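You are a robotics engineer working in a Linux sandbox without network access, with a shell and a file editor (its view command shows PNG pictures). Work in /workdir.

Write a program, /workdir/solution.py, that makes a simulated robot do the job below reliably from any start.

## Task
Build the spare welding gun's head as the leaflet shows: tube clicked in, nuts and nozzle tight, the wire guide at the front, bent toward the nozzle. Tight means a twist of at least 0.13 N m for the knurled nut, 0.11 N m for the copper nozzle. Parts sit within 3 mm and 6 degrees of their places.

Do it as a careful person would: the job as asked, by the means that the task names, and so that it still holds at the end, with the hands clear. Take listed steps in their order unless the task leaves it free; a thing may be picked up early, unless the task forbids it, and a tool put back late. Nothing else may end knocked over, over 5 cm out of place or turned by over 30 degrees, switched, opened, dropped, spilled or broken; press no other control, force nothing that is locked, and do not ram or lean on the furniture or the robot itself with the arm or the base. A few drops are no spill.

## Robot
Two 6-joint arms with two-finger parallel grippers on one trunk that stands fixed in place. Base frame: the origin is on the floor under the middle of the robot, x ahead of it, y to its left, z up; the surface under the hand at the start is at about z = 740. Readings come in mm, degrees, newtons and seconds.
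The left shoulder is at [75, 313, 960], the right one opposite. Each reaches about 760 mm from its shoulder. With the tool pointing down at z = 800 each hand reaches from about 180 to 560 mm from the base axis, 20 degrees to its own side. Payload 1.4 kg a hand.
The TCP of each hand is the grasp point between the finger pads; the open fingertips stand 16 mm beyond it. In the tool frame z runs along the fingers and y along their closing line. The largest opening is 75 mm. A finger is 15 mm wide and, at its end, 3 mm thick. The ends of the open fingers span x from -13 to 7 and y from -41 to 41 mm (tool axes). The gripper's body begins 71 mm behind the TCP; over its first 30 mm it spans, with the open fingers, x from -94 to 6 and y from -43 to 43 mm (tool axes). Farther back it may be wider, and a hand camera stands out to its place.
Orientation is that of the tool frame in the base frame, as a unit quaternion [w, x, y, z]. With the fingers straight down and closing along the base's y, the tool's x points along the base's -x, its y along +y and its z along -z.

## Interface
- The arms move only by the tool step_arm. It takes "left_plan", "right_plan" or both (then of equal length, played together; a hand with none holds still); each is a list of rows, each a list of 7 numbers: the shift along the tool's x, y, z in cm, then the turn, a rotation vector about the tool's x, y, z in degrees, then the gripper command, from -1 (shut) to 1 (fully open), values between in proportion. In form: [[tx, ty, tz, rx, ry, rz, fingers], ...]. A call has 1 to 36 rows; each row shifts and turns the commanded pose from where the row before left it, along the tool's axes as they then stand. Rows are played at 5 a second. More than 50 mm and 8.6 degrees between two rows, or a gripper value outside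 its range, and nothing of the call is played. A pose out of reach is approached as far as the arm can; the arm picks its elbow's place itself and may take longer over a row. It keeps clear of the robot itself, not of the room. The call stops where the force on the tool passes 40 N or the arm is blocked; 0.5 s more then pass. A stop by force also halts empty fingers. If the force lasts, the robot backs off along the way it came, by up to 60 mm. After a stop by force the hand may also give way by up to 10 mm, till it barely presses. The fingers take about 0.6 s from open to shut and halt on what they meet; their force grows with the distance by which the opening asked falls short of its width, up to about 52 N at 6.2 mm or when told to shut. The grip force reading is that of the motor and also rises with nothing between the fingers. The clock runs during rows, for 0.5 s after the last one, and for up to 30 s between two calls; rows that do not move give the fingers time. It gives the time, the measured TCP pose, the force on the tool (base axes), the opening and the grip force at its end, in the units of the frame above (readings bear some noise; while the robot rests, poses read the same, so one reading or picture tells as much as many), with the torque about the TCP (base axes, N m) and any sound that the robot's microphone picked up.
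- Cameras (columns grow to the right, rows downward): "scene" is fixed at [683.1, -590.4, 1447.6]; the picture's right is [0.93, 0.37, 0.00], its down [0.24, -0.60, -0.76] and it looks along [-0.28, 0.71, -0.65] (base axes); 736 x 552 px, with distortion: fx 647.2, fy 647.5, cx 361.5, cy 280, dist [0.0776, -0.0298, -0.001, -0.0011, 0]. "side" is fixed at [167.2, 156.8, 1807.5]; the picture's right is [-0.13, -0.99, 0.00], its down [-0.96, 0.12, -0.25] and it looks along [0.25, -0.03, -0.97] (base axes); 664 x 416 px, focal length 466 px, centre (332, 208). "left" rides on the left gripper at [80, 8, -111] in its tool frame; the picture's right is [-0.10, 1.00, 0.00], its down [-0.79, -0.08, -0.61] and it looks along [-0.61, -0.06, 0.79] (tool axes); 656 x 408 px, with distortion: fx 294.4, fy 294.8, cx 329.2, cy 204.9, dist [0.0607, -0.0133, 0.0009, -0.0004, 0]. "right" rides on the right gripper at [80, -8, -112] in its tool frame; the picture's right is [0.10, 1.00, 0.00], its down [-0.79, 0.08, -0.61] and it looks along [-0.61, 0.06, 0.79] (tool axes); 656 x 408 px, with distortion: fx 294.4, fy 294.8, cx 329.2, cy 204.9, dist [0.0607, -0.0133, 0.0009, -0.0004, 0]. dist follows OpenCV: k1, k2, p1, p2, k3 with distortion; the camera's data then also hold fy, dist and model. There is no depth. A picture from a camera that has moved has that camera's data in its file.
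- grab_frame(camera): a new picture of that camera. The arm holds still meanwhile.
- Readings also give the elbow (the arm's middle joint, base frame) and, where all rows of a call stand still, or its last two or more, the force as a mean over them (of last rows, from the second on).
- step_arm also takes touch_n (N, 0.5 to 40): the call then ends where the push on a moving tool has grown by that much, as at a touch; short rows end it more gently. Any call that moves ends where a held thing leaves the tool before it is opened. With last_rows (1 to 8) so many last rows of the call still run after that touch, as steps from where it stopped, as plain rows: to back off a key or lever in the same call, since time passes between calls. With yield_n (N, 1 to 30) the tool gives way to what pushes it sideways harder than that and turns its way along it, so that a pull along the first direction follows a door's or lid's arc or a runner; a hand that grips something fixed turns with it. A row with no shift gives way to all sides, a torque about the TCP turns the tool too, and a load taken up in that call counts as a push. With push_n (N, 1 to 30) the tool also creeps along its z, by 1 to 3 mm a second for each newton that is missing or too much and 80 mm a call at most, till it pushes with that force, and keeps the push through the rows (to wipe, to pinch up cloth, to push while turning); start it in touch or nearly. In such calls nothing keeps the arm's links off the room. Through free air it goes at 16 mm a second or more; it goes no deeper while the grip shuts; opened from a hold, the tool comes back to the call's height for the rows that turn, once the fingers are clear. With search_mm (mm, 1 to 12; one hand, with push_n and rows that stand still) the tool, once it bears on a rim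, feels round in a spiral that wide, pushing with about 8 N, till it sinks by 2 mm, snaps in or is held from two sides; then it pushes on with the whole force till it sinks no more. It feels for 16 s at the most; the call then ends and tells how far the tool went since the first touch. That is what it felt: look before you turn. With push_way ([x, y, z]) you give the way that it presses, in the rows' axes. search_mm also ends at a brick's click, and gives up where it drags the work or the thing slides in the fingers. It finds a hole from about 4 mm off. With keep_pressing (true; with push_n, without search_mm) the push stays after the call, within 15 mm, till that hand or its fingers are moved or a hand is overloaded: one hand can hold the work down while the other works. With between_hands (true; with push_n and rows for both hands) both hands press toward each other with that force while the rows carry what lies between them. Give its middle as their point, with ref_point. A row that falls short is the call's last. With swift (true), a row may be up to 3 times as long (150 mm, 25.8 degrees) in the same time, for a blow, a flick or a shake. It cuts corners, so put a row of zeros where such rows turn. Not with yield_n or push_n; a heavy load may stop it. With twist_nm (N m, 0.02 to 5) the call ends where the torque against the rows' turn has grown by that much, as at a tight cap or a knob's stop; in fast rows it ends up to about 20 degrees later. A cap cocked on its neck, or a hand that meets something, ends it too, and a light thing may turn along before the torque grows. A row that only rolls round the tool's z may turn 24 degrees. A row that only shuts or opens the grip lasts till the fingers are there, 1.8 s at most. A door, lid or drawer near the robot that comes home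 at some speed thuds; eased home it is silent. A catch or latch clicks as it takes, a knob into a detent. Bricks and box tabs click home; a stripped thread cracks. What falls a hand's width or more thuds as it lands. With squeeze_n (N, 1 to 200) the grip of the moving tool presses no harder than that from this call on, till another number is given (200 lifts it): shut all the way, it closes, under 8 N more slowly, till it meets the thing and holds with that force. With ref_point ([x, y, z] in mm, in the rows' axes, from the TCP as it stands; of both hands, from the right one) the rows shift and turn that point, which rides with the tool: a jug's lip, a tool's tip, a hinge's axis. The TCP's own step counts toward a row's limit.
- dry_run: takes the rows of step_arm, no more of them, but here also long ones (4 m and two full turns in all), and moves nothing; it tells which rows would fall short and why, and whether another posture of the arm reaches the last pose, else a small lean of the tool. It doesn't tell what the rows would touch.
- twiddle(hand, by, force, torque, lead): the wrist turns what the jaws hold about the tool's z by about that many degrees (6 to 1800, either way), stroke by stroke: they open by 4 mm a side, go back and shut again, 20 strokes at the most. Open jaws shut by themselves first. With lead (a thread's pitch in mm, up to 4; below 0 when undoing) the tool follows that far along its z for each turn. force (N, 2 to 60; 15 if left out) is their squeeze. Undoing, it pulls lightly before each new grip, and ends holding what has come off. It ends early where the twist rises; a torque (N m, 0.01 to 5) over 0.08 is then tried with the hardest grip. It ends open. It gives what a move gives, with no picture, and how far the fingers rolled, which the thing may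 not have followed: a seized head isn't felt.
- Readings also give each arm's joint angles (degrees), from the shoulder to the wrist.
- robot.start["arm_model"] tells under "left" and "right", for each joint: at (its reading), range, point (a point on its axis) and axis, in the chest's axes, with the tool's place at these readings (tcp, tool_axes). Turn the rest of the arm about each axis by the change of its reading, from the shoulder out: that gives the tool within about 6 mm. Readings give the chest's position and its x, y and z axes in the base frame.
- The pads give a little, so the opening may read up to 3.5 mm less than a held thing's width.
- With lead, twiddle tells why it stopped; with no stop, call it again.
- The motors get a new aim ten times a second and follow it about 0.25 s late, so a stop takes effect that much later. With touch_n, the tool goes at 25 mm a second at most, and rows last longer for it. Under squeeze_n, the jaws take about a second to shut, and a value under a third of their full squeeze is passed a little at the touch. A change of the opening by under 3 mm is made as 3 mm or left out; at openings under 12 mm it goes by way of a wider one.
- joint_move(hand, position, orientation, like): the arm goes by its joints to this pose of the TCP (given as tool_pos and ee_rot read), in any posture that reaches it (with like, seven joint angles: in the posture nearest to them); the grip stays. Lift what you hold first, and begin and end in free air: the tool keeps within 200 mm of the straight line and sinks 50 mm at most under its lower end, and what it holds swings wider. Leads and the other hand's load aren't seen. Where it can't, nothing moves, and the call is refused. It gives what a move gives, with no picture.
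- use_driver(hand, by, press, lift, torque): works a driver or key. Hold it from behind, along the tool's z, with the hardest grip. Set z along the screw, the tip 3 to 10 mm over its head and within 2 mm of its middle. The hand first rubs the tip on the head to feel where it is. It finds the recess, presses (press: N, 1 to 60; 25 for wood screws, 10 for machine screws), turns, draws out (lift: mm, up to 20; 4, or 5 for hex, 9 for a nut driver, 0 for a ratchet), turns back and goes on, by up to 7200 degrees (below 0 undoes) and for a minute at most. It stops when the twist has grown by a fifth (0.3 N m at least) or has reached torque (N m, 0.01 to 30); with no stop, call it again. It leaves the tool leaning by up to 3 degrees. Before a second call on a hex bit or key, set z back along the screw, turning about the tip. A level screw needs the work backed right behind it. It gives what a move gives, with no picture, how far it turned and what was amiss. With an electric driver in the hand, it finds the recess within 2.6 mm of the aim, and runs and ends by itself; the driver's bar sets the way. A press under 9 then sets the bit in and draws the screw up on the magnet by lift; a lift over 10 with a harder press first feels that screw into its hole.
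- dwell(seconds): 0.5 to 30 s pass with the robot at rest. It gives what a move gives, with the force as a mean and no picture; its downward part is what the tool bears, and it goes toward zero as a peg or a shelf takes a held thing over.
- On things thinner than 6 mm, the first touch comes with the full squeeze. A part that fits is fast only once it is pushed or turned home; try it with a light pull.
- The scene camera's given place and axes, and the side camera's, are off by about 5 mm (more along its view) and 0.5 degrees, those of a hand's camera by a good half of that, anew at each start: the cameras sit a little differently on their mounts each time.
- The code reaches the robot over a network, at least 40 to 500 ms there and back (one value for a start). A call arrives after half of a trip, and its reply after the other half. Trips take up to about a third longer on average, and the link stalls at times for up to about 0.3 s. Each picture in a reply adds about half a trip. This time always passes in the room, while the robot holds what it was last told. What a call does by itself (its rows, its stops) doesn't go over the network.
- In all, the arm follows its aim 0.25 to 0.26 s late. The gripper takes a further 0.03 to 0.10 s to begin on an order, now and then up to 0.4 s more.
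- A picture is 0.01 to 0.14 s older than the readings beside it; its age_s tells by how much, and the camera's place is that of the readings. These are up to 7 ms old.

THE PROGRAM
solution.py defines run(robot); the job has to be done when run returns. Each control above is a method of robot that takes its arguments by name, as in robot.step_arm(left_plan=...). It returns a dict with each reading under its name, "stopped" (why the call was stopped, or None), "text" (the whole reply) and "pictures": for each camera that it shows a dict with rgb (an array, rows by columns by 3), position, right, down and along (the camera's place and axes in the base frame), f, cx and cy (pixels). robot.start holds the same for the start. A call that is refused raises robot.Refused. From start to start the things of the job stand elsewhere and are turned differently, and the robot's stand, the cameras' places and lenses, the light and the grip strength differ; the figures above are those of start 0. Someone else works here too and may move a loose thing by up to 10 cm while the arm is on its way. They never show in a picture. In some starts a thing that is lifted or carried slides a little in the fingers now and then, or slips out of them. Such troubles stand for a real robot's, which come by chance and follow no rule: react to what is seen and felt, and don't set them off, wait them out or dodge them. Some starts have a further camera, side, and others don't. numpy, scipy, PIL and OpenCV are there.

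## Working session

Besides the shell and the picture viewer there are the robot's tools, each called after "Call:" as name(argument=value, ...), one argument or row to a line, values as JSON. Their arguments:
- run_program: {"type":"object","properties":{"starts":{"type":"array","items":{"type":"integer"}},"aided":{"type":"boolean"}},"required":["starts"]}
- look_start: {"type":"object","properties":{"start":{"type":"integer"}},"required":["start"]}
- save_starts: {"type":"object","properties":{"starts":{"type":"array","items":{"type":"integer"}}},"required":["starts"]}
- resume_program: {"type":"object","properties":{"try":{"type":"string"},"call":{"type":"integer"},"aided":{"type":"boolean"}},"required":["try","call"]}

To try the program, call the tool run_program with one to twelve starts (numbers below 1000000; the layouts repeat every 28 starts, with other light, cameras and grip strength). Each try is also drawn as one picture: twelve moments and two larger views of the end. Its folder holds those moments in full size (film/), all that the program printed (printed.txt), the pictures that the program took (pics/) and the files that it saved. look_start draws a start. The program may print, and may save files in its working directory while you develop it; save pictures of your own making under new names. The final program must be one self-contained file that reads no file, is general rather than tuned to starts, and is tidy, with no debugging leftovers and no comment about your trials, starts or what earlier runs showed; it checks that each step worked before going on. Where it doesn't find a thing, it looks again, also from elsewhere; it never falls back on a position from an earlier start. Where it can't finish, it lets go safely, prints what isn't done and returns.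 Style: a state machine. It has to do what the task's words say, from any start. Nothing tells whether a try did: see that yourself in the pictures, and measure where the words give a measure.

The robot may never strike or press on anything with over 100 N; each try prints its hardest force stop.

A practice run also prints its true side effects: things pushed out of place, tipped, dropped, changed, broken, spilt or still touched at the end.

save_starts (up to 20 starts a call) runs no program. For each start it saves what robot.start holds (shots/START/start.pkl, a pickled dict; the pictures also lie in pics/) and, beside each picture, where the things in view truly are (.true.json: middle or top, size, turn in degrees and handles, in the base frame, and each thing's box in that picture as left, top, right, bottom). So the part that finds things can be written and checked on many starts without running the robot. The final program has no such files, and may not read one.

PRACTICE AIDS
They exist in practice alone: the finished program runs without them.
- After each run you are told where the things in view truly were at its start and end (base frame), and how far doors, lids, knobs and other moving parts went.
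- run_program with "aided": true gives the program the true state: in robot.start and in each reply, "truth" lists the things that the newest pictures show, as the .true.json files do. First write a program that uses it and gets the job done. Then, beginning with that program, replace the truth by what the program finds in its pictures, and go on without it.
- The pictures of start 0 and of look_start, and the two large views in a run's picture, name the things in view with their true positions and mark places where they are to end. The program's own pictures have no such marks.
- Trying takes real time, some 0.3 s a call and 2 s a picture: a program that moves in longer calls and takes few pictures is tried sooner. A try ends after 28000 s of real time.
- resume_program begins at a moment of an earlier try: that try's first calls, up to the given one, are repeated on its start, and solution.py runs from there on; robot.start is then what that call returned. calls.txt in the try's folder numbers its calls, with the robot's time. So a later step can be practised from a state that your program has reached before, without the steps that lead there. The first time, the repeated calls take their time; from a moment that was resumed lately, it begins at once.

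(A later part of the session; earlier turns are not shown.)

```bash
cd /workdir; cat src/a_geometry.py src/b_shapes.py
```

```text
"""Builds the welding gun's head as its leaflet shows.

Everything is planned in the gun's frame: origin on the table under the head, x toward the grip,
y toward the back, z up (mm, degrees). The hand cameras are matched to edge models of the gun and
of the parts; each match also refines a model of the arms' errors. A state machine (class Job)
takes the parts one by one through finding, picking, fitting, fastening and checking.
"""
import contextlib
import math

import cv2
import numpy as np
from scipy.spatial import ConvexHull, cKDTree
from scipy.spatial.transform import Rotation

# ---------------------------------------------------------------------------------------------
# Poses and arm kinematics
# ---------------------------------------------------------------------------------------------

RAD = math.pi / 180
EX, EY, EZ = np.eye(3)
HANDS = ("left", "right")
SIDE = {"left": 1, "right": -1}
JOINT_RANGE = np.array([[-148, 173], [-88, 118], [24, 175], [-88, 88], [20, 160], [-118, 118]], float)
SHOULDER = np.array([60.0, 300.0, 960.0])
UPPER_ARM, FOREARM, WRIST_LINK = 264.0, np.array([-60.0, 0.0, 245.0]), 74.0
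WRIST_TO_TCP = np.array([44.0, 0.0, 166.3])
FULL_GAP = 75.0


def shift(x=0.0, y=0.0, z=0.0):
    """Translation; arrays give an array of poses."""
    T = np.zeros(np.broadcast(x, y, z).shape + (4, 4)) + np.eye(4)
    T[..., 0, 3], T[..., 1, 3], T[..., 2, 3] = x, y, z
    return T


def turn(axis, degrees):
    """Rotation about axis 0, 1 or 2; an array of angles gives an array of poses."""
    a = np.asarray(degrees, float) * RAD
    i, j = (axis + 1) % 3, (axis + 2) % 3
    T = np.zeros(a.shape + (4, 4))
    T[..., 3, 3] = T[..., axis, axis] = 1
    T[..., i, i] = T[..., j, j] = np.cos(a)
    T[..., j, i] = np.sin(a)
    T[..., i, j] = -T[..., j, i]
    return T


def inverse(T):
    out = np.zeros(T.shape)
    Rt = np.swapaxes(T[..., :3, :3], -1, -2)
    out[..., :3, :3] = Rt
    out[..., :3, 3] = -(Rt @ T[..., :3, 3:])[..., 0]
    out[..., 3, 3] = 1
    return out


def apply(T, points):
    points = np.asarray(points)
    if points.ndim == 1:
        return T[..., :3, :3] @ points + T[..., :3, 3]
    return points @ np.swapaxes(T[..., :3, :3], -1, -2) + T[..., None, :3, 3]


def twist(v):
    """Pose from a shift (mm) and a rotation vector (degrees)."""
    T = shift(*v[:3])
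    T[:3, :3] = Rotation.from_rotvec(np.asarray(v[3:]) * RAD).as_matrix()
    return T


def untwist(T):
    return np.r_[T[:3, 3], Rotation.from_matrix(T[:3, :3]).as_rotvec() / RAD]


def adjoint(T):
    """Carries a small twist from the frame T into its parent's."""
    A = np.zeros((6, 6))
    A[:3, :3] = A[3:, 3:] = T[:3, :3]
    A[:3, 3:] = np.cross(T[:3, 3], T[:3, :3].T).T * RAD
    return A


def blend(A, B, share):
    return A @ twist(untwist(inverse(A) @ B) * share)


def norm(v):
    return np.linalg.norm(v, axis=-1)


def within(points, corners, margin):
    """Which points lie in the box around the corners."""
    return ((points > corners.min(0) - margin) & (points < corners.max(0) + margin)).all(-1)


def lean(T):
    """Angle between a pose's z axis and the vertical."""
    return np.arccos(np.clip(T[..., 2, 2], -1, 1)) / RAD


def azimuth_of(v):
    return math.degrees(math.atan2(v[1], v[0]))


def heading(T):
    return math.degrees(math.atan2(T[1, 0] - T[0, 1], T[0, 0] + T[1, 1]))


def tool_axes(azimuth, tilt):
    """Fingers pointing down and, by tilt, toward azimuth; the camera trails behind them."""
    return turn(2, azimuth) @ turn(1, 180 - np.asarray(tilt, float))


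def arm_foot(hand):
    return shift(*(SHOULDER * [1, SIDE[hand], 1]))


def camera_mount(hand):
    right, along = np.array([-0.097 * SIDE[hand], 0.9953, 0]), np.array([-0.6085, -0.0593 * SIDE[hand], 0.7913])
    T = shift(80, 7.8 * SIDE[hand], -111.4)
    T[:3, :3] = Rotation.from_matrix(np.c_[right, np.cross(along, right), along]).as_matrix()
    return T


def links(hand, q, flaws=(np.eye(4),) * 7):
    """Poses after each of the six joints, and of the TCP, in the arm's own frame."""
    s = SIDE[hand]
    steps = (turn(2, -s * q[..., 0]), shift(x=20) @ turn(1, q[..., 1]), shift(z=UPPER_ARM) @ turn(1, q[..., 2]),
             shift(*FOREARM) @ turn(1, q[..., 3]), shift(z=WRIST_LINK) @ turn(0, s * (90 - q[..., 4])),
             turn(2, -s * q[..., 5]), shift(*WRIST_TO_TCP))
    poses = [np.eye(4)]
    for step, flaw in zip(steps, flaws):
        poses.append(poses[-1] @ step @ flaw)
    return poses[1:]


def joints_for(hand, T):
    """Joint angles for TCP poses in the arm's own frame; out of reach the elbow comes out straight."""
    s = SIDE[hand]
    W = apply(T, -WRIST_TO_TCP)
    swing = np.arctan2(W[..., 1], W[..., 0]) / RAD
    R = turn(2, -swing) @ T
    yaw = np.arccos(np.clip(-s * R[..., 1, 2], -1, 1)) / RAD
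    pitch = np.arctan2(R[..., 0, 2], R[..., 2, 2]) / RAD % 360
    U = inverse(turn(1, pitch) @ turn(0, -s * (yaw - 90))) @ R
    roll = -s * np.arctan2(U[..., 1, 0], U[..., 0, 0]) / RAD
    out = np.hypot(W[..., 0], W[..., 1]) - 20 - WRIST_LINK * np.sin(pitch * RAD)
    up = W[..., 2] - WRIST_LINK * np.cos(pitch * RAD)
    a, b = UPPER_ARM, norm(FOREARM)
    bend = np.arccos(np.clip((out ** 2 + up ** 2 - a * a - b * b) / (2 * a * b), -1, 1))
    shoulder = (np.arctan2(out, up) - np.arctan2(b * np.sin(bend), a + b * np.cos(bend))) / RAD
    elbow = (bend - math.atan2(FOREARM[0], FOREARM[2])) / RAD
    return np.stack([-s * swing, shoulder, elbow, pitch - shoulder - elbow, yaw, roll], -1)


def joint_room(q):
    """Degrees left to the nearest joint limit; the elbow's count half, as it straightens quickly."""
    room = np.minimum(q - JOINT_RANGE[:, 0], JOINT_RANGE[:, 1] - q)
    return (room * [1, 1, 0.5, 1, 1, 1]).min(-1)


# ---------------------------------------------------------------------------------------------
# Shapes: convex solids (for hiding, colour and clearance) and the edges that pictures show
# ---------------------------------------------------------------------------------------------

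class Solid:
    def __init__(self, corners, colour):
        hull = ConvexHull(corners)
        self.corners, self.colour = np.asarray(corners, float), colour
        self.faces = self.corners[hull.simplices]
        self.normals = hull.equations[:, :3]
        self.planes = hull.equations[np.unique(hull.equations.round(3), axis=0, return_index=True)[1]]
        self.centre = (self.corners.min(0) + self.corners.max(0)) / 2
        self.radius = norm(self.corners - self.centre).max()

    def distance(self, points):
        return (points @ self.planes[:, :3].T + self.planes[:, 3]).max(-1)

    def cuts(self, points, eye, grow, start):
        """Whether the solid lies on the way from each point to the eye, from start (mm) on."""
        way = eye - points
        way /= norm(way)[:, None]
        hit = norm(np.cross(self.centre - points, way)) < self.radius + max(grow, 0)
        near = np.flatnonzero(hit)
        height = points[near] @ self.planes[:, :3].T + self.planes[:, 3] - grow
        rate = way[near] @ self.planes[:, :3].T + 1e-9
        at = -height / rate
        enter = np.maximum(np.where(rate < 0, at, -np.inf).max(1), start)
        leave = np.minimum(np.where(rate > 0, at, np.inf).min(1), norm(eye - points[near]))
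        hit[near] = enter < leave
        return hit


class Shape:
    """An edge sample holds: point, tangent, the normals of its two faces, rounding, kind.
    Kind 0 is a fixed edge; kinds -1 and 1 are the two outlines of a cone, which follow the eye."""

    def __init__(self):
        self.solids = []
        self.samples = np.zeros((0, 14))
        self._skin = None

    def _add(self, points, tangent, n1, n2, rounding=0.0, kind=0):
        rows = np.zeros((len(points), 14))
        rows[:, :3], rows[:, 3:6], rows[:, 6:9], rows[:, 9:12] = points, tangent, n1, n2
        rows[:, 12], rows[:, 13] = rounding, kind
        self.samples = np.vstack([self.samples, rows])

    def line(self, a, b, n1, n2=None, rounding=0.0):
        a, b = np.array(a, float), np.array(b, float)
        length = norm(b - a)
        end = min(1.5 / length, 0.3)
        share = np.linspace(end, 1 - end, max(2, round(1.8 * math.sqrt(length))))
        self._add(a + share[:, None] * (b - a), (b - a) / length, n1, n1 if n2 is None else n2, rounding)

    def outline(self, corners, normal):
        for i, corner in enumerate(corners):
            self.line(corner, corners[i - 1], normal)

    def square(self, centre, half):
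        self.outline([np.array(centre) + [a * half, b * half, 0] for a, b in ((1, 1), (-1, 1), (-1, -1), (1, -1))], EZ)

    def circle(self, centre, radius, up=1, slope=None, at=np.eye(4)):
        a = np.linspace(0, 2 * math.pi, round(8 + 2 * radius), endpoint=False)
        out = np.c_[np.cos(a), np.sin(a), 0 * a]
        R = at[:3, :3]
        side = up * EZ if slope is None else (out + slope * EZ) / math.hypot(1, slope)
        self._add(apply(at, centre + radius * out), np.cross(EZ, out) @ R.T, up * R[:, 2], side @ R.T)

    def block(self, low, high, colour, at=np.eye(4)):
        corners = [[x, y, z] for x in (low[0], high[0]) for y in (low[1], high[1]) for z in (low[2], high[2])]
        self.solids.append(Solid(apply(at, corners), colour))

    def box_edges(self, low, high, rounding=0.0, skip=(), at=np.eye(4)):
        ends = {-1: np.array(low, float) + rounding, 1: np.array(high, float) - rounding}
        for k in range(3):
            i, j = (k + 1) % 3, (k + 2) % 3
            for a, b in ((1, 1), (-1, 1), (-1, -1), (1, -1)):
                if (i, a) in skip or (j, b) in skip:
                    continue
                start = ends[-1].copy()
                start[i], start[j] = ends[a][i], ends[b][j]
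                stop = start.copy()
                stop[k] = ends[1][k]
                self.line(apply(at, start), apply(at, stop), a * at[:3, i], b * at[:3, j], rounding)

    def box(self, low, high, colour, rounding=0.0, skip=(), at=np.eye(4)):
        self.block(np.array(low) + 0.3 * rounding, np.array(high) - 0.3 * rounding, colour, at)
        self.box_edges(low, high, rounding, skip, at)

    def rod(self, z0, z1, r0, r1, colour, at=np.eye(4)):
        a = np.linspace(0, 2 * math.pi, 16, endpoint=False)
        rings = [np.c_[r * np.cos(a), r * np.sin(a), z + 0 * a] for z, r in ((z0, r0), (z1, r1))]
        self.solids.append(Solid(apply(at, np.vstack(rings)), colour))

    def cone(self, z0, z1, r0, r1, colour, rims=(True, True), at=np.eye(4)):
        self.rod(z0, z1, r0, r1, colour, at)
        slope = (r0 - r1) / (z1 - z0)
        for shown, z, r, up in zip(rims, (z0, z1), (r0, r1), (-1, 1)):
            if shown:
                self.circle(z * EZ, r, up, slope, at)
        share = np.linspace(0, 1, round(2 + 2.5 * math.sqrt(z1 - z0)))[1:-1]
        for kind in (-1, 1):
            self._add(apply(at, np.outer(z0 + share * (z1 - z0), EZ)), at[:3, 2], slope * EX, 0,
                      r0 + share * (r1 - r0), kind)

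    def edges(self, eye):
        """Points and tangents of the edges that face the eye."""
        P, T, n1, n2 = (self.samples[:, i:i + 3] for i in (0, 3, 6, 9))
        r, kind = self.samples[:, 12], self.samples[:, 13]
        sight = eye - P
        along = (sight * T).sum(1)
        across = sight - along[:, None] * T
        far = norm(across) + 1e-9
        across /= far[:, None]
        aside = np.cross(T, across)
        sight /= norm(sight)[:, None]
        f1, f2 = (n1 * sight).sum(1), (n2 * sight).sum(1)
        outer = (f1 > 0) != (f2 > 0)
        seen = (np.maximum(f1, f2) > 0.1) & (outer | ((r < 1.01) & (np.minimum(f1, f2) > 0.08)))
        out = np.where(outer[:, None], aside * np.sign((aside * (n1 + n2)).sum(1))[:, None], (n1 + n2) * 0.707)
        cone = kind != 0
        cos = np.clip((r - n1[:, 0] * along) / far, -1, 1)
        seen[cone] = np.abs(cos[cone]) < 0.9
        out[cone] = (across * cos[:, None] + aside * (kind * np.sqrt(1 - cos ** 2))[:, None])[cone]
        tangent = T - np.where(cone, n1[:, 0], 0)[:, None] * out
        return (P + r[:, None] * out)[seen], tangent[seen]

    def hides(self, points, eye, grow=-0.2, start=0.4):
        hidden = np.zeros(len(points), bool)
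        for solid in self.solids:
            hidden |= solid.cuts(points, eye, grow, start)
        return hidden

    def distance(self, points):
        return np.min([solid.distance(points) for solid in self.solids], 0)

    def height(self, poses):
        return (poses[..., 2, :3] @ self.corners.T).min(-1) + poses[..., 2, 3]

    def clearance(self, poses, points, most):
        """For each pose of the shape, its distance from the nearest point, up to most."""
        corners, gaps = self.corners, np.full(len(poses), float(most))
        for first in range(0, len(poses), 40):
            some = poses[first:first + 40]
            near = points[within(points, apply(some, corners).reshape(-1, 3), most)]
            local = apply(inverse(some), near)
            which, close = np.nonzero(within(local, corners, most))
            np.minimum.at(gaps, first + which, self.distance(local[which, close]))
        return gaps

    @property
    def corners(self):
        return np.vstack([solid.corners for solid in self.solids])

    @property
    def skin(self):
        """Points strewn evenly over the surface, with their normals and colours."""
        if self._skin is None:
            rng = np.random.default_rng(0)
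            faces = np.vstack([s.faces for s in self.solids])
            normals = np.vstack([s.normals for s in self.solids])
            colours = np.array([s.colour for s in self.solids for _ in s.faces])
            area = norm(np.cross(faces[:, 1] - faces[:, 0], faces[:, 2] - faces[:, 0]))
            pick = rng.choice(len(faces), 500, p=area / area.sum())
            points = (faces[pick] * rng.dirichlet([1, 1, 1], len(pick))[:, :, None]).sum(1)
            bare = self.distance(points + 0.2 * normals[pick]) > 0
            self._skin = points[bare], normals[pick][bare], colours[pick][bare]
        return self._skin


SEAT, STUD_X, STUD_TOP = 82.0, 26.0, 148.0
SOCKET_Y, LEAFLET_WIDTH = -36.0, 420.0
BLOCK_TOP, TUBE_IN_BLOCK, WIRE_IN_BLOCK = 26.0, (0, -35, 8), (0, 35, 8)
FOOT, FAR_END = (2, -1), (1, 1)


def gun_shape():
    s = Shape()
    s.box((-60, -50, 0), (60, 50, 7.7), "dark")
    for a in (-1, 1):
        for b in (-1, 1):
            s.circle(np.array([50 * a, 40 * b, 9.3]), 4.5)
        s.block((-34, 20 * a, 8), (34, 32 * a, 41.5), "dark")
        s.line((-32, 20 * a, 41.5), (32, 20 * a, 41.5), EZ)
        s.cone(SEAT, STUD_TOP - 2.5, 2.45, 2.45, "grey", (False, False), shift(x=a * STUD_X))
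        s.rod(STUD_TOP - 2.5, STUD_TOP, 2.45, 1.3, "grey", shift(x=a * STUD_X))
    s.box((-36, -20, 8), (36, 20, SEAT), "grey", 3.3, [FOOT])
    s.circle((SEAT + 0.2) * EZ, 11.0)
    s.outline([(-21.3, -20.1, 53.9), (-6.7, -20.1, 53.9), (-14, -20.1, 69)], -EY)
    grip = shift(36, 0, 70.5) @ turn(1, 11.3)
    s.block((-3, -15.5, -38), (109, 15.5, 1), "grey", grip)
    s.box((16, -5.85, -3), (45.8, 5.85, 7.2), "dark", 1.5, [FOOT], grip)
    s.rod(109, 123, 13, 13, "dark", grip @ shift(z=-19.4) @ turn(1, 90))
    return s


def plate_shape(colour, height, boss=False):
    s = Shape()
    s.box((-36, -20, 0), (36, 20, height), colour, 0.5)
    for z, up in ((height, 1), (0, -1)):
        for a in (-1, 1):
            s.circle(np.array([a * STUD_X, 0, z]), 2.95, up)
        if not boss:
            s.circle(z * EZ, 10.9, up)
    if boss:
        s.box((-9.5, -9.5, height - 0.5), (9.5, 9.5, 24), colour, 0.5, [FOOT])
        s.circle(24 * EZ, 6.25)
    return s


def nut_shape():
    s = Shape()
    s.cone(0, 9.5, 6, 6, "dark", (True, False))
    s.cone(9.5, 20.9, 9.9, 9.9, "dark")
    s.circle(20.9 * EZ, 2.7)
    s.circle(0 * EZ, 2.7, -1)
    return s


def tube_shape():
    s = Shape()
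    s.cone(0, 18, 6, 6, "grey", (True, False))
    s.cone(18, 63, 7.5, 7.5, "grey")
    s.cone(63, 71, 4.45, 4.45, "grey", (False, True))
    return s


def guide_arm_shape():
    s = Shape()
    for quarter in range(4):
        s.block((10.2, -13.75, 0), (13.75, 13.75, 11.8), "brass", turn(2, 90 * quarter))
    s.box_edges((-13.75, -13.75, 0), (13.75, 13.75, 11.8), 0.5)
    s.box((-8.85, -45.1, 0), (8.85, -13.7, 11.8), "brass", 0.5, [FAR_END])
    s.square((0, 0, 11.8), 10.2)
    s.square((0, SOCKET_Y, 11.8), 4.5)
    return s


def nozzle_shape():
    s = Shape()
    s.cone(0, 13.7, 11, 11, "copper")
    s.cone(13.7, 36, 10.3, 3.0, "copper", (False, True))
    s.circle(0 * EZ, 5.3, -1)
    return s


def wire_guide_shape():
    s = Shape()
    s.box((-3.9, -3.9, 0.8), (3.9, 3.9, 18.2), "brass", 0.3, [(2, 1)])
    s.box((-6.45, -6.45, 18), (6.45, 6.45, 43.8), "brass", 0.8)
    s.cone(43.8, 69, 2.8, 2.8, "copper", (False, False))
    s.cone(0, 40, 2.8, 2.8, "copper", (False, True), shift(z=69) @ turn(0, -32))
    return s


def block_shape():
    s = Shape()
    s.box((-21.9, -60, 0), (21.9, 60, BLOCK_TOP - 0.2), "wood")
    return s


def stand_shape():
    """The tube and the wire guide as far as they stand out of their block."""
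    s = Shape()
    for part, offset in ((tube_shape(), TUBE_IN_BLOCK), (wire_guide_shape(), WIRE_IN_BLOCK)):
        s.solids += [Solid(solid.corners + offset, solid.colour) for solid in part.solids[1:]]
        samples = part.samples + np.pad(offset, (0, 11))
        s.samples = np.vstack([s.samples, samples[samples[:, 2] >= BLOCK_TOP]])
    return s


def leaflet_shape():
    """The sheet, with the origin at the middle of its lower edge."""
    s = Shape()
    s.block((-LEAFLET_WIDTH / 2, 0, 0), (LEAFLET_WIDTH / 2, 3, 297), "white", turn(0, -27))
    return s


def platform_shape():
    """The shelf on which the arms stand, in the robot's base frame."""
    s = Shape()
    s.block((-100, -432, 826), (165, 432, 868), "dark")
    return s


FINGER_FRONT, FINGER_TIP = 6.5, 16.0
FINGER_CUTS = ((FINGER_TIP, -6, 2.8), (0, -25, 5), (-14, -39, 9.5), (-35, -70, 16), (-47, -95, 21), (-71, -95, 21))


def finger_shape(side):
    """One finger in the tool's frame, its pad in the plane y = 0."""
    s = Shape()
    cuts = [[(x, y, z) for x in (back, FINGER_FRONT) for y in (0, side * thick)] for z, back, thick in FINGER_CUTS]
    s.solids = [Solid(a + b, "dark") for a, b in zip(cuts, cuts[1:])]
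    return s


def open_jaws_shape():
    """The outline of the open fingers as their own camera sees it."""
    s = Shape()
    for side in (-1, 1):
        for path in ([(6.5, 2.15, 14.5), (6.5, 6.95, -13), (6.5, 18.35, -40)], [(-8.4, 0, 14), (-42.9, 2.6, -17)]):
            path = [(x, side * (FULL_GAP / 2 + y), z) for x, y, z in path]
            for a, b in zip(path, path[1:]):
                s.line(a, b, EX)
    return s


def palm_shape():
    s = Shape()
    s.block((-94, -43, -92), (6, 43, -60), "dark")
    s.block((-96, -30, -200), (-14, 30, -92), "dark")
    return s


def camera_shape():
    s = Shape()
    s.block((-14, -12, -129), (85, 12, -115), "dark")
    s.block((-12, -21, -24), (12, 21, 1), "dark", shift(80, 0, -111.4) @ turn(1, -37.5))
    return s


def wrist_shape():
    s = Shape()
    s.block((-102, -32, 40), (32, 32, 108), "dark")
    return s


def forearm_shape():
    s = Shape()
    s.block((-95, -40, 60), (-25, 40, 280), "white")
    return s
```

```bash
cd /workdir; cat src/c_vision.py src/d_world.py
```

```text
# ---------------------------------------------------------------------------------------------
# Pictures: colours, edges, and the fit of a shape to them
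# ---------------------------------------------------------------------------------------------

GAMMA = 2.2


def ramp(x, zero, one):
    return np.clip((x - zero) / (one - zero), 0, 1)


def colour_maps(rgb):
    """How much each pixel looks like each material, judged against the table's wood."""
    logs = np.log(cv2.GaussianBlur(rgb.astype(np.float32), (0, 0), 0.9) + 6)
    tones = np.dstack([logs[..., 0] - logs[..., 1], logs[..., 2] - logs[..., 1], logs.mean(2)])
    wood = (np.abs(tones[..., 0] - 0.2) < 0.17) & (np.abs(tones[..., 1] + 0.42) < 0.16) & (tones[..., 2] > 3.9)
    tones -= np.median(tones[wood], 0) if wood.sum() > 2000 else (0.2, -0.41, 4.8)
    red, blue, light = np.moveaxis(tones, 2, 0)
    plain = ramp(red, -0.55, -0.42) * ramp(red, 0.15, 0.0) * ramp(blue, 0.72, 0.58)
    return {
        "green": ramp(red, -0.4, -0.65) * ramp(blue, 0.45, 0.25),
        "blue": ramp(red, -0.35, -0.55) * ramp(blue, 0.4, 0.6),
        "red": ramp(red, 0.5, 0.7) * ramp(blue, -0.45, -0.3),
        "copper": ramp(red, 0.1, 0.22) * ramp(red, 0.85, 0.7) * ramp(blue, 0.1, 0.0),
        "brass": ramp(blue, -0.08, -0.2) * ramp(red, 0.32, 0.22) * ramp(red, -0.25, -0.12),
        "grey": plain * ramp(blue, 0.08, 0.17) * ramp(light, -0.8, -0.55),
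        "dark": plain * ramp(blue, -0.05, 0.08) * ramp(light, -0.25, -0.55),
        "white": plain * ramp(red, -0.24, -0.18) * ramp(blue, 0.12, 0.2) * ramp(light, -0.1, 0.1),
        "wood": ramp(np.abs(red), 0.16, 0.1) * ramp(np.abs(blue), 0.17, 0.1) * ramp(light, -1.2, -0.9),
    }


class Picture:
    """Works in the camera's frame. Its screens are (shape, pose) pairs that may stand in the way."""

    def __init__(self, data):
        self.rgb = data["rgb"]
        self.size = np.array(self.rgb.shape[1::-1])
        self.focal = np.array([data["f"], data.get("fy", data["f"])])
        self.centre = np.array([data["cx"], data["cy"]]) - 0.5
        self.dist = np.array(data.get("dist", np.zeros(5)), float)
        self.light = cv2.GaussianBlur((self.rgb.astype(np.float32) / 128) ** GAMMA * 128, (0, 0), 0.6)
        self.colours = colour_maps(self.rgb)
        self.screens = []

    def pixels(self, points):
        flat = np.clip(points[..., :2] / np.maximum(points[..., 2:], 1), -1.7, 1.7)
        x, y = flat[..., 0], flat[..., 1]
        k1, k2, p1, p2, k3 = self.dist
        r = x * x + y * y
        gain = 1 + r * (k1 + r * (k2 + r * k3))
        return np.stack([x * gain + 2 * p1 * x * y + p2 * (r + 2 * x * x),
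                         y * gain + p1 * (r + 2 * y * y) + 2 * p2 * x * y], -1) * self.focal + self.centre

    def rays(self, pixels):
        rays = np.c_[(pixels - self.centre) / self.focal, np.ones(len(pixels))]
        for _ in range(5):
            rays[:, :2] += 0.9 * (pixels - self.pixels(rays)) / self.focal
        return rays

    def shows(self, shape, pose, points):
        """Which points of the shape are in the picture with nothing in front of them."""
        spots = apply(pose, points)
        seen = (spots[:, 2] > 30) & (np.abs(self.pixels(spots) - self.size / 2) < self.size / 2 - 5).all(1)
        seen[seen] = ~shape.hides(points[seen], inverse(pose)[:3, 3])
        for screen, place in self.screens:
            back = inverse(place)
            seen[seen] = ~screen.hides(apply(back, spots[seen]), back[:3, 3], 1.0, 2.5)
        return seen

    def edge_offsets(self, pixels, normals, reach):
        """The strongest edges across each pixel: how far along the normal, and how clear (0 to 1)."""
        steps = np.arange(-reach - 1.5, reach + 1.51, 0.5)
        profile = 0
        for aside in (-1, 0, 1):
            line = (pixels + aside * normals[:, ::-1] * [-1, 1])[:, None] + steps[:, None] * normals[:, None]
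            profile += cv2.remap(self.light, line.astype(np.float32), None, cv2.INTER_CUBIC,
                                 borderMode=cv2.BORDER_REPLICATE) / 3
        rise = profile[:, 2:] - profile[:, :-2]
        mean = rise.mean(2)
        slope = np.sqrt(mean ** 2 + 1.5 * ((rise - mean[..., None]) ** 2).sum(2))
        a, b, c = slope[:, :-2], slope[:, 1:-1], slope[:, 2:]
        contrast = b / GAMMA / (np.maximum(profile[:, 2:-2].mean(2), 4) / 128) ** (1 - 1 / GAMMA)
        contrast *= (b >= a) & (b > c)
        offsets = steps[2:-2] + 0.25 * (a - c) / np.minimum(a - 2 * b + c, -1e-6)
        best = np.argsort(-contrast, 1)[:, :2 + int(reach / 3)]
        return np.take_along_axis(offsets, best, 1), ramp(np.take_along_axis(contrast, best, 1), 2, 9)

    def edge_model(self, shape, pose):
        """Pixels and normals of the visible edges, and how they move with a twist of the shape."""
        points, tangents = shape.edges(inverse(pose)[:3, 3])
        seen = self.shows(shape, pose, points)
        points, tangents = points[seen], tangents[seen]
        pixels = self.pixels(apply(pose, points))
        rates = np.stack([self.pixels(apply(pose, points + 0.1 * e)) - pixels for e in np.eye(3)], 1) * 10
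        along = np.einsum("ni,nij->nj", tangents, rates)
        normals = along[:, ::-1] * [-1, 1] / (norm(along)[:, None] + 1e-9)
        pull = np.einsum("nij,nj->ni", rates, normals)
        long = norm(along) > 0.25 * norm(pull)
        return pixels[long], normals[long], np.c_[pull, np.cross(points, pull) * RAD][long]

    def colour_share(self, shape, pose):
        """The share of the visible surface that has the shape's colour."""
        points, normals, colours = shape.skin
        sight = inverse(pose)[:3, 3] - points
        facing = (normals * sight).sum(1) / norm(sight)
        seen = (facing > 0.1) & self.shows(shape, pose, points + 0.3 * normals)
        x, y = self.pixels(apply(pose, points[seen])).round().astype(int).T
        likeness = np.array([self.colours[c][j, i] for c, i, j in zip(colours[seen], x, y)])
        return likeness @ facing[seen] / facing[seen].sum() if seen.any() else 0.0

    def silhouette(self, solids, pose, size, corner=(0, 0)):
        mask = np.zeros(size[::-1], np.uint8)
        for solid in solids:
            spots = apply(pose, solid.corners)
            if spots[:, 2].min() > 5:
                outline = cv2.convexHull(((self.pixels(spots) - corner) * 8).astype(np.int32))
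                cv2.fillConvexPoly(mask, outline, 1, cv2.LINE_8, 3)
        return mask


class Match:
    """The fit of a shape's edges to a picture, from a guess of its pose and that guess's covariance."""

    NOISE, STARTS = 0.6, 240

    def __init__(self, picture, shape, guess, spread):
        self.pose, self.samples, self.quality = guess, 0, 0.0
        self.firmness, self.pull = np.zeros((6, 6)), np.zeros(6)
        prior = np.linalg.inv(spread)
        rng = np.random.default_rng(1)
        for narrowing in (1.0, 0.25, 0.0, 0.0):
            pixels, normals, rates = picture.edge_model(shape, self.pose)
            if len(pixels) < 8:
                return
            blur = narrowing * np.sqrt(np.einsum("ni,ij,nj->n", rates, spread, rates)).mean()
            offsets, clear = picture.edge_offsets(pixels, normals, round(min(2 + 3 * blur, 30)))
            starts = rng.multivariate_normal(np.zeros(6), spread, 1 + int(self.STARTS * min(blur / 3, 1)))
            starts[0] = 0
            home = untwist(inverse(self.pose) @ guess)
            step, weights, aims = self._descend(rates, offsets, clear, narrowing * starts, home, prior, blur)
            self.pose = self.pose @ twist(step)
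        self.samples, self.quality = len(pixels), weights.mean()
        weights = weights / self.NOISE ** 2
        self.firmness = rates.T @ (rates * weights[:, None])
        self.pull = rates.T @ (weights * (aims - rates @ step))

    def _descend(self, rates, offsets, clear, steps, home, prior, blur):
        squares = (rates[:, :, None] * rates[:, None]).reshape(-1, 36)
        for width in np.geomspace(min(0.7 + 0.5 * blur, 3.5), 0.6, 7):
            near = clear * np.exp(-0.5 * ((offsets - (steps @ rates.T)[..., None]) / width) ** 2)
            found = near.sum(2)
            weights = found / (found + 0.12)
            aims = (near * offsets).sum(2) / (found + 1e-12)
            away = steps - home
            score = 0.5 * np.log1p(found / 0.25).sum(1) - 0.5 * ((away @ prior) * away).sum(1)
            keep = np.argsort(-score)[:1 + int(0.6 * len(steps))]
            weights, aims = weights[keep], aims[keep]
            trust = weights / max(width, self.NOISE) ** 2
            steps = np.linalg.solve((trust @ squares).reshape(-1, 6, 6) + prior,
                                    ((trust * aims) @ rates + prior @ home)[..., None])[..., 0]
        return steps[0], weights[0], aims[0]


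# ---------------------------------------------------------------------------------------------
# The estimate of the room: one Kalman filter over the arms' errors and the things' poses
# ---------------------------------------------------------------------------------------------

TABLE_HEIGHT = 740.0
FINGERS, PALM, OPEN_JAWS = {side: finger_shape(side) for side in (-1, 1)}, palm_shape(), open_jaws_shape()


def variances(*sigmas):
    return np.diag(np.square(np.array(sigmas, float)))


class Node:
    """An uncertain pose; span names its six numbers in the filter."""

    def __init__(self, pose, span):
        self.pose, self.span = pose, span


class Belief:
    def __init__(self):
        self.cov, self.nodes = np.zeros((0, 0)), []

    def add(self, pose, cov):
        self.cov = np.pad(self.cov, (0, 6))
        self.nodes.append(Node(pose, slice(len(self.cov) - 6, len(self.cov))))
        self.reset(self.nodes[-1], pose, cov)
        return self.nodes[-1]

    def reset(self, node, pose, cov):
        self.fade(node, 0.0, cov)
        node.pose = pose

    def fade(self, node, keep, cov):
        self.cov[node.span] *= keep
        self.cov[:, node.span] *= keep
        self.cov[node.span, node.span] += (1 - keep ** 2) * cov

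    def loosen(self, node, cov):
        self.cov[node.span, node.span] += cov

    def rates(self, chain):
        """The twist of a chain's end, in the gun's frame, for each number of the filter."""
        rates = np.zeros((6, len(self.cov)))
        for node, pose in chain:
            rates[:, node.span] = adjoint(pose)
        return rates

    def fuse(self, relation, pose, firmness, pull):
        """Takes in a measured pose; relation() gives its expected value and that value's rates."""
        moved = np.zeros(len(self.cov))
        for _ in range(3):
            expected, rates = relation()
            gap = untwist(inverse(pose) @ expected) - rates @ moved
            gain = self.cov @ rates.T @ np.linalg.inv(np.eye(6) + firmness @ rates @ self.cov @ rates.T)
            step = gain @ (pull - firmness @ gap) - moved
            for node in self.nodes:
                node.pose = node.pose @ twist(step[node.span])
            moved += step
        self.cov -= gain @ firmness @ rates @ self.cov
        self.cov = (self.cov + self.cov.T) / 2


class ArmModel:
    """Where the tool and its camera truly are for given joint readings."""

    SWAY, PLAY = variances(0.7, 0.9, 0.7, 0.13, 0.13, 0.13), variances(3, 3, 3, 1.2, 1.2, 1.2)

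    def __init__(self, hand, belief, base):
        self.hand, self.belief, self.base = hand, belief, base
        self.foot = belief.add(arm_foot(hand), variances(4, 4, 4, 0.6, 0.6, 0.6))
        self.flaws = []
        for axis, sigma in zip((2, 1, 1, 1, 0, 2), (1.2, 1.2, 1.5, 3.0, 1.5, 1.5)):
            self.flaws.append(belief.add(np.eye(4), variances(0.7, 0.4, 1.2, *np.where(np.arange(3) == axis, sigma, 0.15))))
        self.flaws.append(belief.add(np.eye(4), self.SWAY))
        self.mount = belief.add(camera_mount(hand), variances(2.5, 2.5, 4, 0.35, 0.35, 0.35))
        self.q, self.gap = None, FULL_GAP

    def follow(self, q, gap):
        """The part of the error that the joints don't explain, such as their play, changes as the arm moves."""
        if self.q is not None:
            keep = math.exp(-norm(q - self.q) / 30)
            sway = self.flaws[-1]
            sway.pose = blend(np.eye(4), sway.pose, keep)
            self.belief.fade(sway, min(keep, 0.8) if norm(q - self.q) > 0.3 else keep, self.SWAY)
        self.q, self.gap = q, gap

    def doubt(self):
        """Allows for a joint that has gone through its play."""
        self.belief.loosen(self.flaws[-1], self.PLAY)

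    def poses(self, q):
        foot = self.base.pose @ self.foot.pose
        return [foot @ pose for pose in links(self.hand, q, [flaw.pose for flaw in self.flaws])]

    def chain(self):
        return [(self.base, self.base.pose), (self.foot, self.base.pose @ self.foot.pose),
                *zip(self.flaws, self.poses(self.q))]

    def camera_chain(self):
        chain = self.chain()
        return chain + [(self.mount, chain[-1][1] @ self.mount.pose)]

    @property
    def tool(self):
        return self.poses(self.q)[-1]

    @property
    def camera(self):
        return self.tool @ self.mount.pose

    @property
    def home(self):
        """Where the arm's foot stands."""
        return (self.base.pose @ self.foot.pose)[:3, 3]

    def joints(self, tool, rounds=3):
        aim = inverse(self.base.pose @ self.foot.pose) @ tool
        for _ in range(rounds):
            aim = aim @ inverse(self.poses(joints_for(self.hand, aim))[-1]) @ tool
        return joints_for(self.hand, aim)

    def gripper(self, tool, gap):
        return [(PALM, tool)] + [(FINGERS[side], tool @ shift(y=side * gap / 2)) for side in FINGERS]


class Thing:
    """Rests are the ways it can lie on the table, each with the turn after which it looks the same."""

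    def __init__(self, name, shape, rests):
        self.name, self.shape, self.rests = name, shape, rests
        self.vivid = shape.solids[0].colour in ("green", "blue", "red")
        self.node = None
        self.known = self.fitted = False
        self.holder = None

    def chain(self):
        if self.holder is None:
            return [(self.node, self.node.pose)]
        chain = self.holder.chain()
        return chain + [(self.node, chain[-1][1] @ self.node.pose)]

    @property
    def pose(self):
        return self.chain()[-1][1]


def on_table(pose, slide, spin, lift=0.2, tip=0.2):
    """Covariance, in a thing's own frame, of sliding and spinning on a level surface."""
    A = np.kron(np.eye(2), pose[:3, :3].T)
    return A @ variances(slide, slide, lift, tip, tip, spin) @ A.T


def in_hand(part, slide, swing, across=0.0, cant=0.0):
    """Covariance, in a held part's own frame, of sliding and swinging between the pads."""
    A = adjoint(inverse(part.node.pose))
    return A @ variances(slide, across, slide, cant, swing, cant) @ A.T


class View(Picture):
    """A picture of a hand's camera, tied to the estimate of the room."""

    def __init__(self, data, arm, room):
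        super().__init__(data)
        self.arm, self.room, self.belief = arm, room, room.belief

    def _screen_for(self, thing):
        bodies = self.room.screens(thing) + [body for arm in self.room.arms for body in arm.gripper(arm.tool, arm.gap)]
        back = inverse(self.arm.camera)
        self.screens = [(shape, back @ pose) for shape, pose in bodies]

    def _relation(self, chain):
        camera = self.arm.camera_chain()
        rates = self.belief.rates(chain) - self.belief.rates(camera)
        return inverse(camera[-1][1]) @ chain[-1][1], adjoint(inverse(chain[-1][1])) @ rates

    def _fuse(self, chain, match):
        """The edge samples share their errors, so they count for less than their number."""
        eye = inverse(match.pose)[:3, 3]
        floor = variances(0.12, 0.12, 0.12, 0.1, 0.1, 0.1)
        floor[:3, :3] += np.outer(eye, eye) * 0.003 ** 2
        soften = np.linalg.inv((1 + match.samples / 20) * np.eye(6) + match.firmness @ floor)
        self.belief.fuse(lambda: self._relation(chain()), match.pose, soften @ match.firmness, soften @ match.pull)

    def spread(self, chain):
        pose, rates = self._relation(chain)
        return pose, 2.0 * rates @ self.belief.cov @ rates.T + variances(0.3, 0.3, 0.3, 0.2, 0.2, 0.2)

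    def measure_jaws(self):
        self.screens = []
        match = Match(self, OPEN_JAWS, *self.spread(self.arm.chain()))
        if match.quality > 0.6:
            self._fuse(self.arm.chain, match)
        return match.quality > 0.6

    def showing(self, thing):
        """How many of the thing's edge samples the picture should show."""
        self._screen_for(thing)
        return len(self.edge_model(thing.shape, inverse(self.arm.camera) @ thing.pose)[0])

    def measure(self, thing, guess=None, least=0.55, jolt=None):
        """Refines the estimate with the thing's edges; false if it isn't where it is expected.
        Jolt is the covariance of a sudden shift, which is believed only if it fits clearly better."""
        self._screen_for(thing)
        pose, spread = guess or self.spread(thing.chain())
        calm = match = Match(self, thing.shape, pose, spread)
        if jolt is not None:
            jolted = Match(self, thing.shape, pose, spread + jolt)
            match = jolted if jolted.quality > calm.quality + 0.08 else calm
        if not self.accepts(thing, match, least):
            return False
        if match is not calm:
            self.belief.loosen(thing.node, jolt)
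        self._fuse(thing.chain, match)
        return True

    def accepts(self, thing, match, least):
        """Clear edges make up for a dull colour."""
        colour = 0.4 if thing.vivid else min(0.45, 2 * (0.8 - match.quality))
        return match.samples >= 15 and match.quality >= least and self.colour_share(thing.shape, match.pose) >= colour

    def likeliest(self, thing, poses):
        """The pose near which the thing fits best; the first one is favoured."""
        self._screen_for(thing)
        back, spread = inverse(self.arm.camera), self.spread(thing.chain())[1]
        matches = [Match(self, thing.shape, back @ pose, spread) for pose in poses]
        merits = [match.quality * self.accepts(thing, match, 0.5) for match in matches]
        return poses[np.argmax(merits + 0.06 * (np.arange(len(poses)) == 0))]

    def on_level(self, pixels, height):
        camera = self.arm.camera
        rays = self.rays(np.atleast_2d(pixels)) @ camera[:3, :3].T
        return camera[:3, 3] + rays * (height - camera[2, 3]) / np.minimum(rays[:, 2:], -1e-3)

    def _free(self):
        """The pixels in which no known thing can hide the one looked for."""
        hidden = np.zeros(self.size[::-1], np.uint8)
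        for shape, pose in self.screens:
            hidden |= self.silhouette([s for s in shape.solids if s.colour != "wood"], pose, self.size)
        return 1 - cv2.dilate(hidden, np.ones((5, 5))).astype(np.float32)

    def _candidates(self, shape, rests):
        """Poses on the table whose outline covers a patch of the shape's colours, the best first."""
        free = self._free()
        maps = (free * np.max([self.colours[solid.colour] for solid in shape.solids], 0), free,
                free * (1 - np.maximum(self.colours["wood"], self.colours["brass"])))
        blobs = np.uint8(free * self.colours[shape.solids[0].colour] > 0.5)
        _, _, stats, centres = cv2.connectedComponentsWithStats(cv2.morphologyEx(blobs, cv2.MORPH_CLOSE, np.ones((3, 3))))
        found = []
        for area, centre in zip(stats[1:, cv2.CC_STAT_AREA], centres[1:]):
            covers = [c for rest in rests if area > 25 for c in self._covers(shape, *rest, area, centre, maps)]
            found += sorted(covers, key=lambda c: -c[0])[:3]
        return sorted((c for c in found if c[0] > 0.35), key=lambda c: -c[0])

    def _covers(self, shape, rest, period, area, centre, maps):
        camera = self.arm.camera
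        points, _, colours = shape.skin
        middle = apply(rest, points[colours == shape.solids[0].colour].mean(0))
        spot = self.on_level(centre, middle[2])[0]
        if norm(spot - camera[:3, 3]) > 750:
            return
        for yaw in np.arange(0, period, 12):
            pose = shift(*spot) @ turn(2, yaw) @ shift(*-middle) @ rest
            corners = self.pixels(apply(inverse(camera) @ pose, shape.corners))
            corner = np.floor(corners.min(0) - 6)
            size = np.ceil(corners.max(0) + 7 - corner).astype(int)
            mask = self.silhouette(shape.solids, inverse(camera) @ pose, size, corner)
            if size.max() > 600 or not 0.12 < area / (mask.sum() + 1) < 2.5:
                continue
            reach = 3 + size.max() // 5
            ring = cv2.dilate(mask, np.ones((11, 11))) - cv2.dilate(mask, np.ones((3, 3)))
            covered, shown, foreign = (
                cv2.matchTemplate(cv2.warpAffine(image, np.c_[np.eye(2), reach - corner], (size + 2 * reach).tolist()),
                                  np.float32(kernel / kernel.sum()), cv2.TM_CCORR)
                for image, kernel in zip(maps, (mask, mask, ring)))
            _, best, _, place = cv2.minMaxLoc(covered / (0.7 * shown + 0.3) * (1 - 0.9 * foreign))
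            best *= min(1, 1.5 * mask.sum() / area)
            yield best, shift(*self.on_level(centre + place - reach, middle[2])[0] - spot) @ pose

    def find(self, thing, rests, least=0.3):
        """Searches the table for a thing; gives its pose and the guess from which to measure it."""
        self._screen_for(thing)
        best, back = (least / 2 if thing.vivid else least, None), inverse(self.arm.camera)
        for cover, pose in self._candidates(thing.shape, rests)[:6]:
            eye = inverse(back @ pose)[:3, 3]
            spread = on_table(pose, 0.008 * norm(eye), 7, 1.5, 2.5)
            spread[:3, :3] += np.outer(eye, eye) * 0.02 ** 2
            match = Match(self, thing.shape, back @ pose, spread)
            merit = match.quality * cover * self.colour_share(thing.shape, match.pose)
            if match.samples >= 15 and match.quality > 0.62 and merit > best[0]:
                best = merit, (pose, (match.pose, spread / 9))
        return best[1]

    def find_sheet(self, sheet, width):
        """The pose of a sheet that stands on the table, from the line where white meets wood."""
        self._screen_for(sheet)
        rim = (self._free() * self.colours["white"] > 0.5) & (cv2.dilate(self.colours["wood"], np.ones((5, 5))) > 0.8)
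        spots = self.on_level(np.argwhere(rim)[:, ::-1], 0)[:, :2]
        spots = spots[norm(spots - self.arm.camera[:2, 3]) < 750]
        best = (60, None)
        for yaw in np.arange(-50, 51.0) if len(spots) else ():
            along, away = (spots @ turn(2, yaw)[:2, :2]).T
            counts, marks = np.histogram(away, np.arange(-1500, 1500, 3))
            line = marks[np.convolve(counts, np.ones(3), "same").argmax()] + 1.5
            on_line = np.sort(along[np.abs(away - line) < 5])
            if len(on_line) > best[0]:
                ends = on_line[[4, -5]]
                best = len(on_line), turn(2, yaw) @ shift(ends.mean(), line) if abs(np.ptp(ends) - width) < 35 else None
        return best[1]
```

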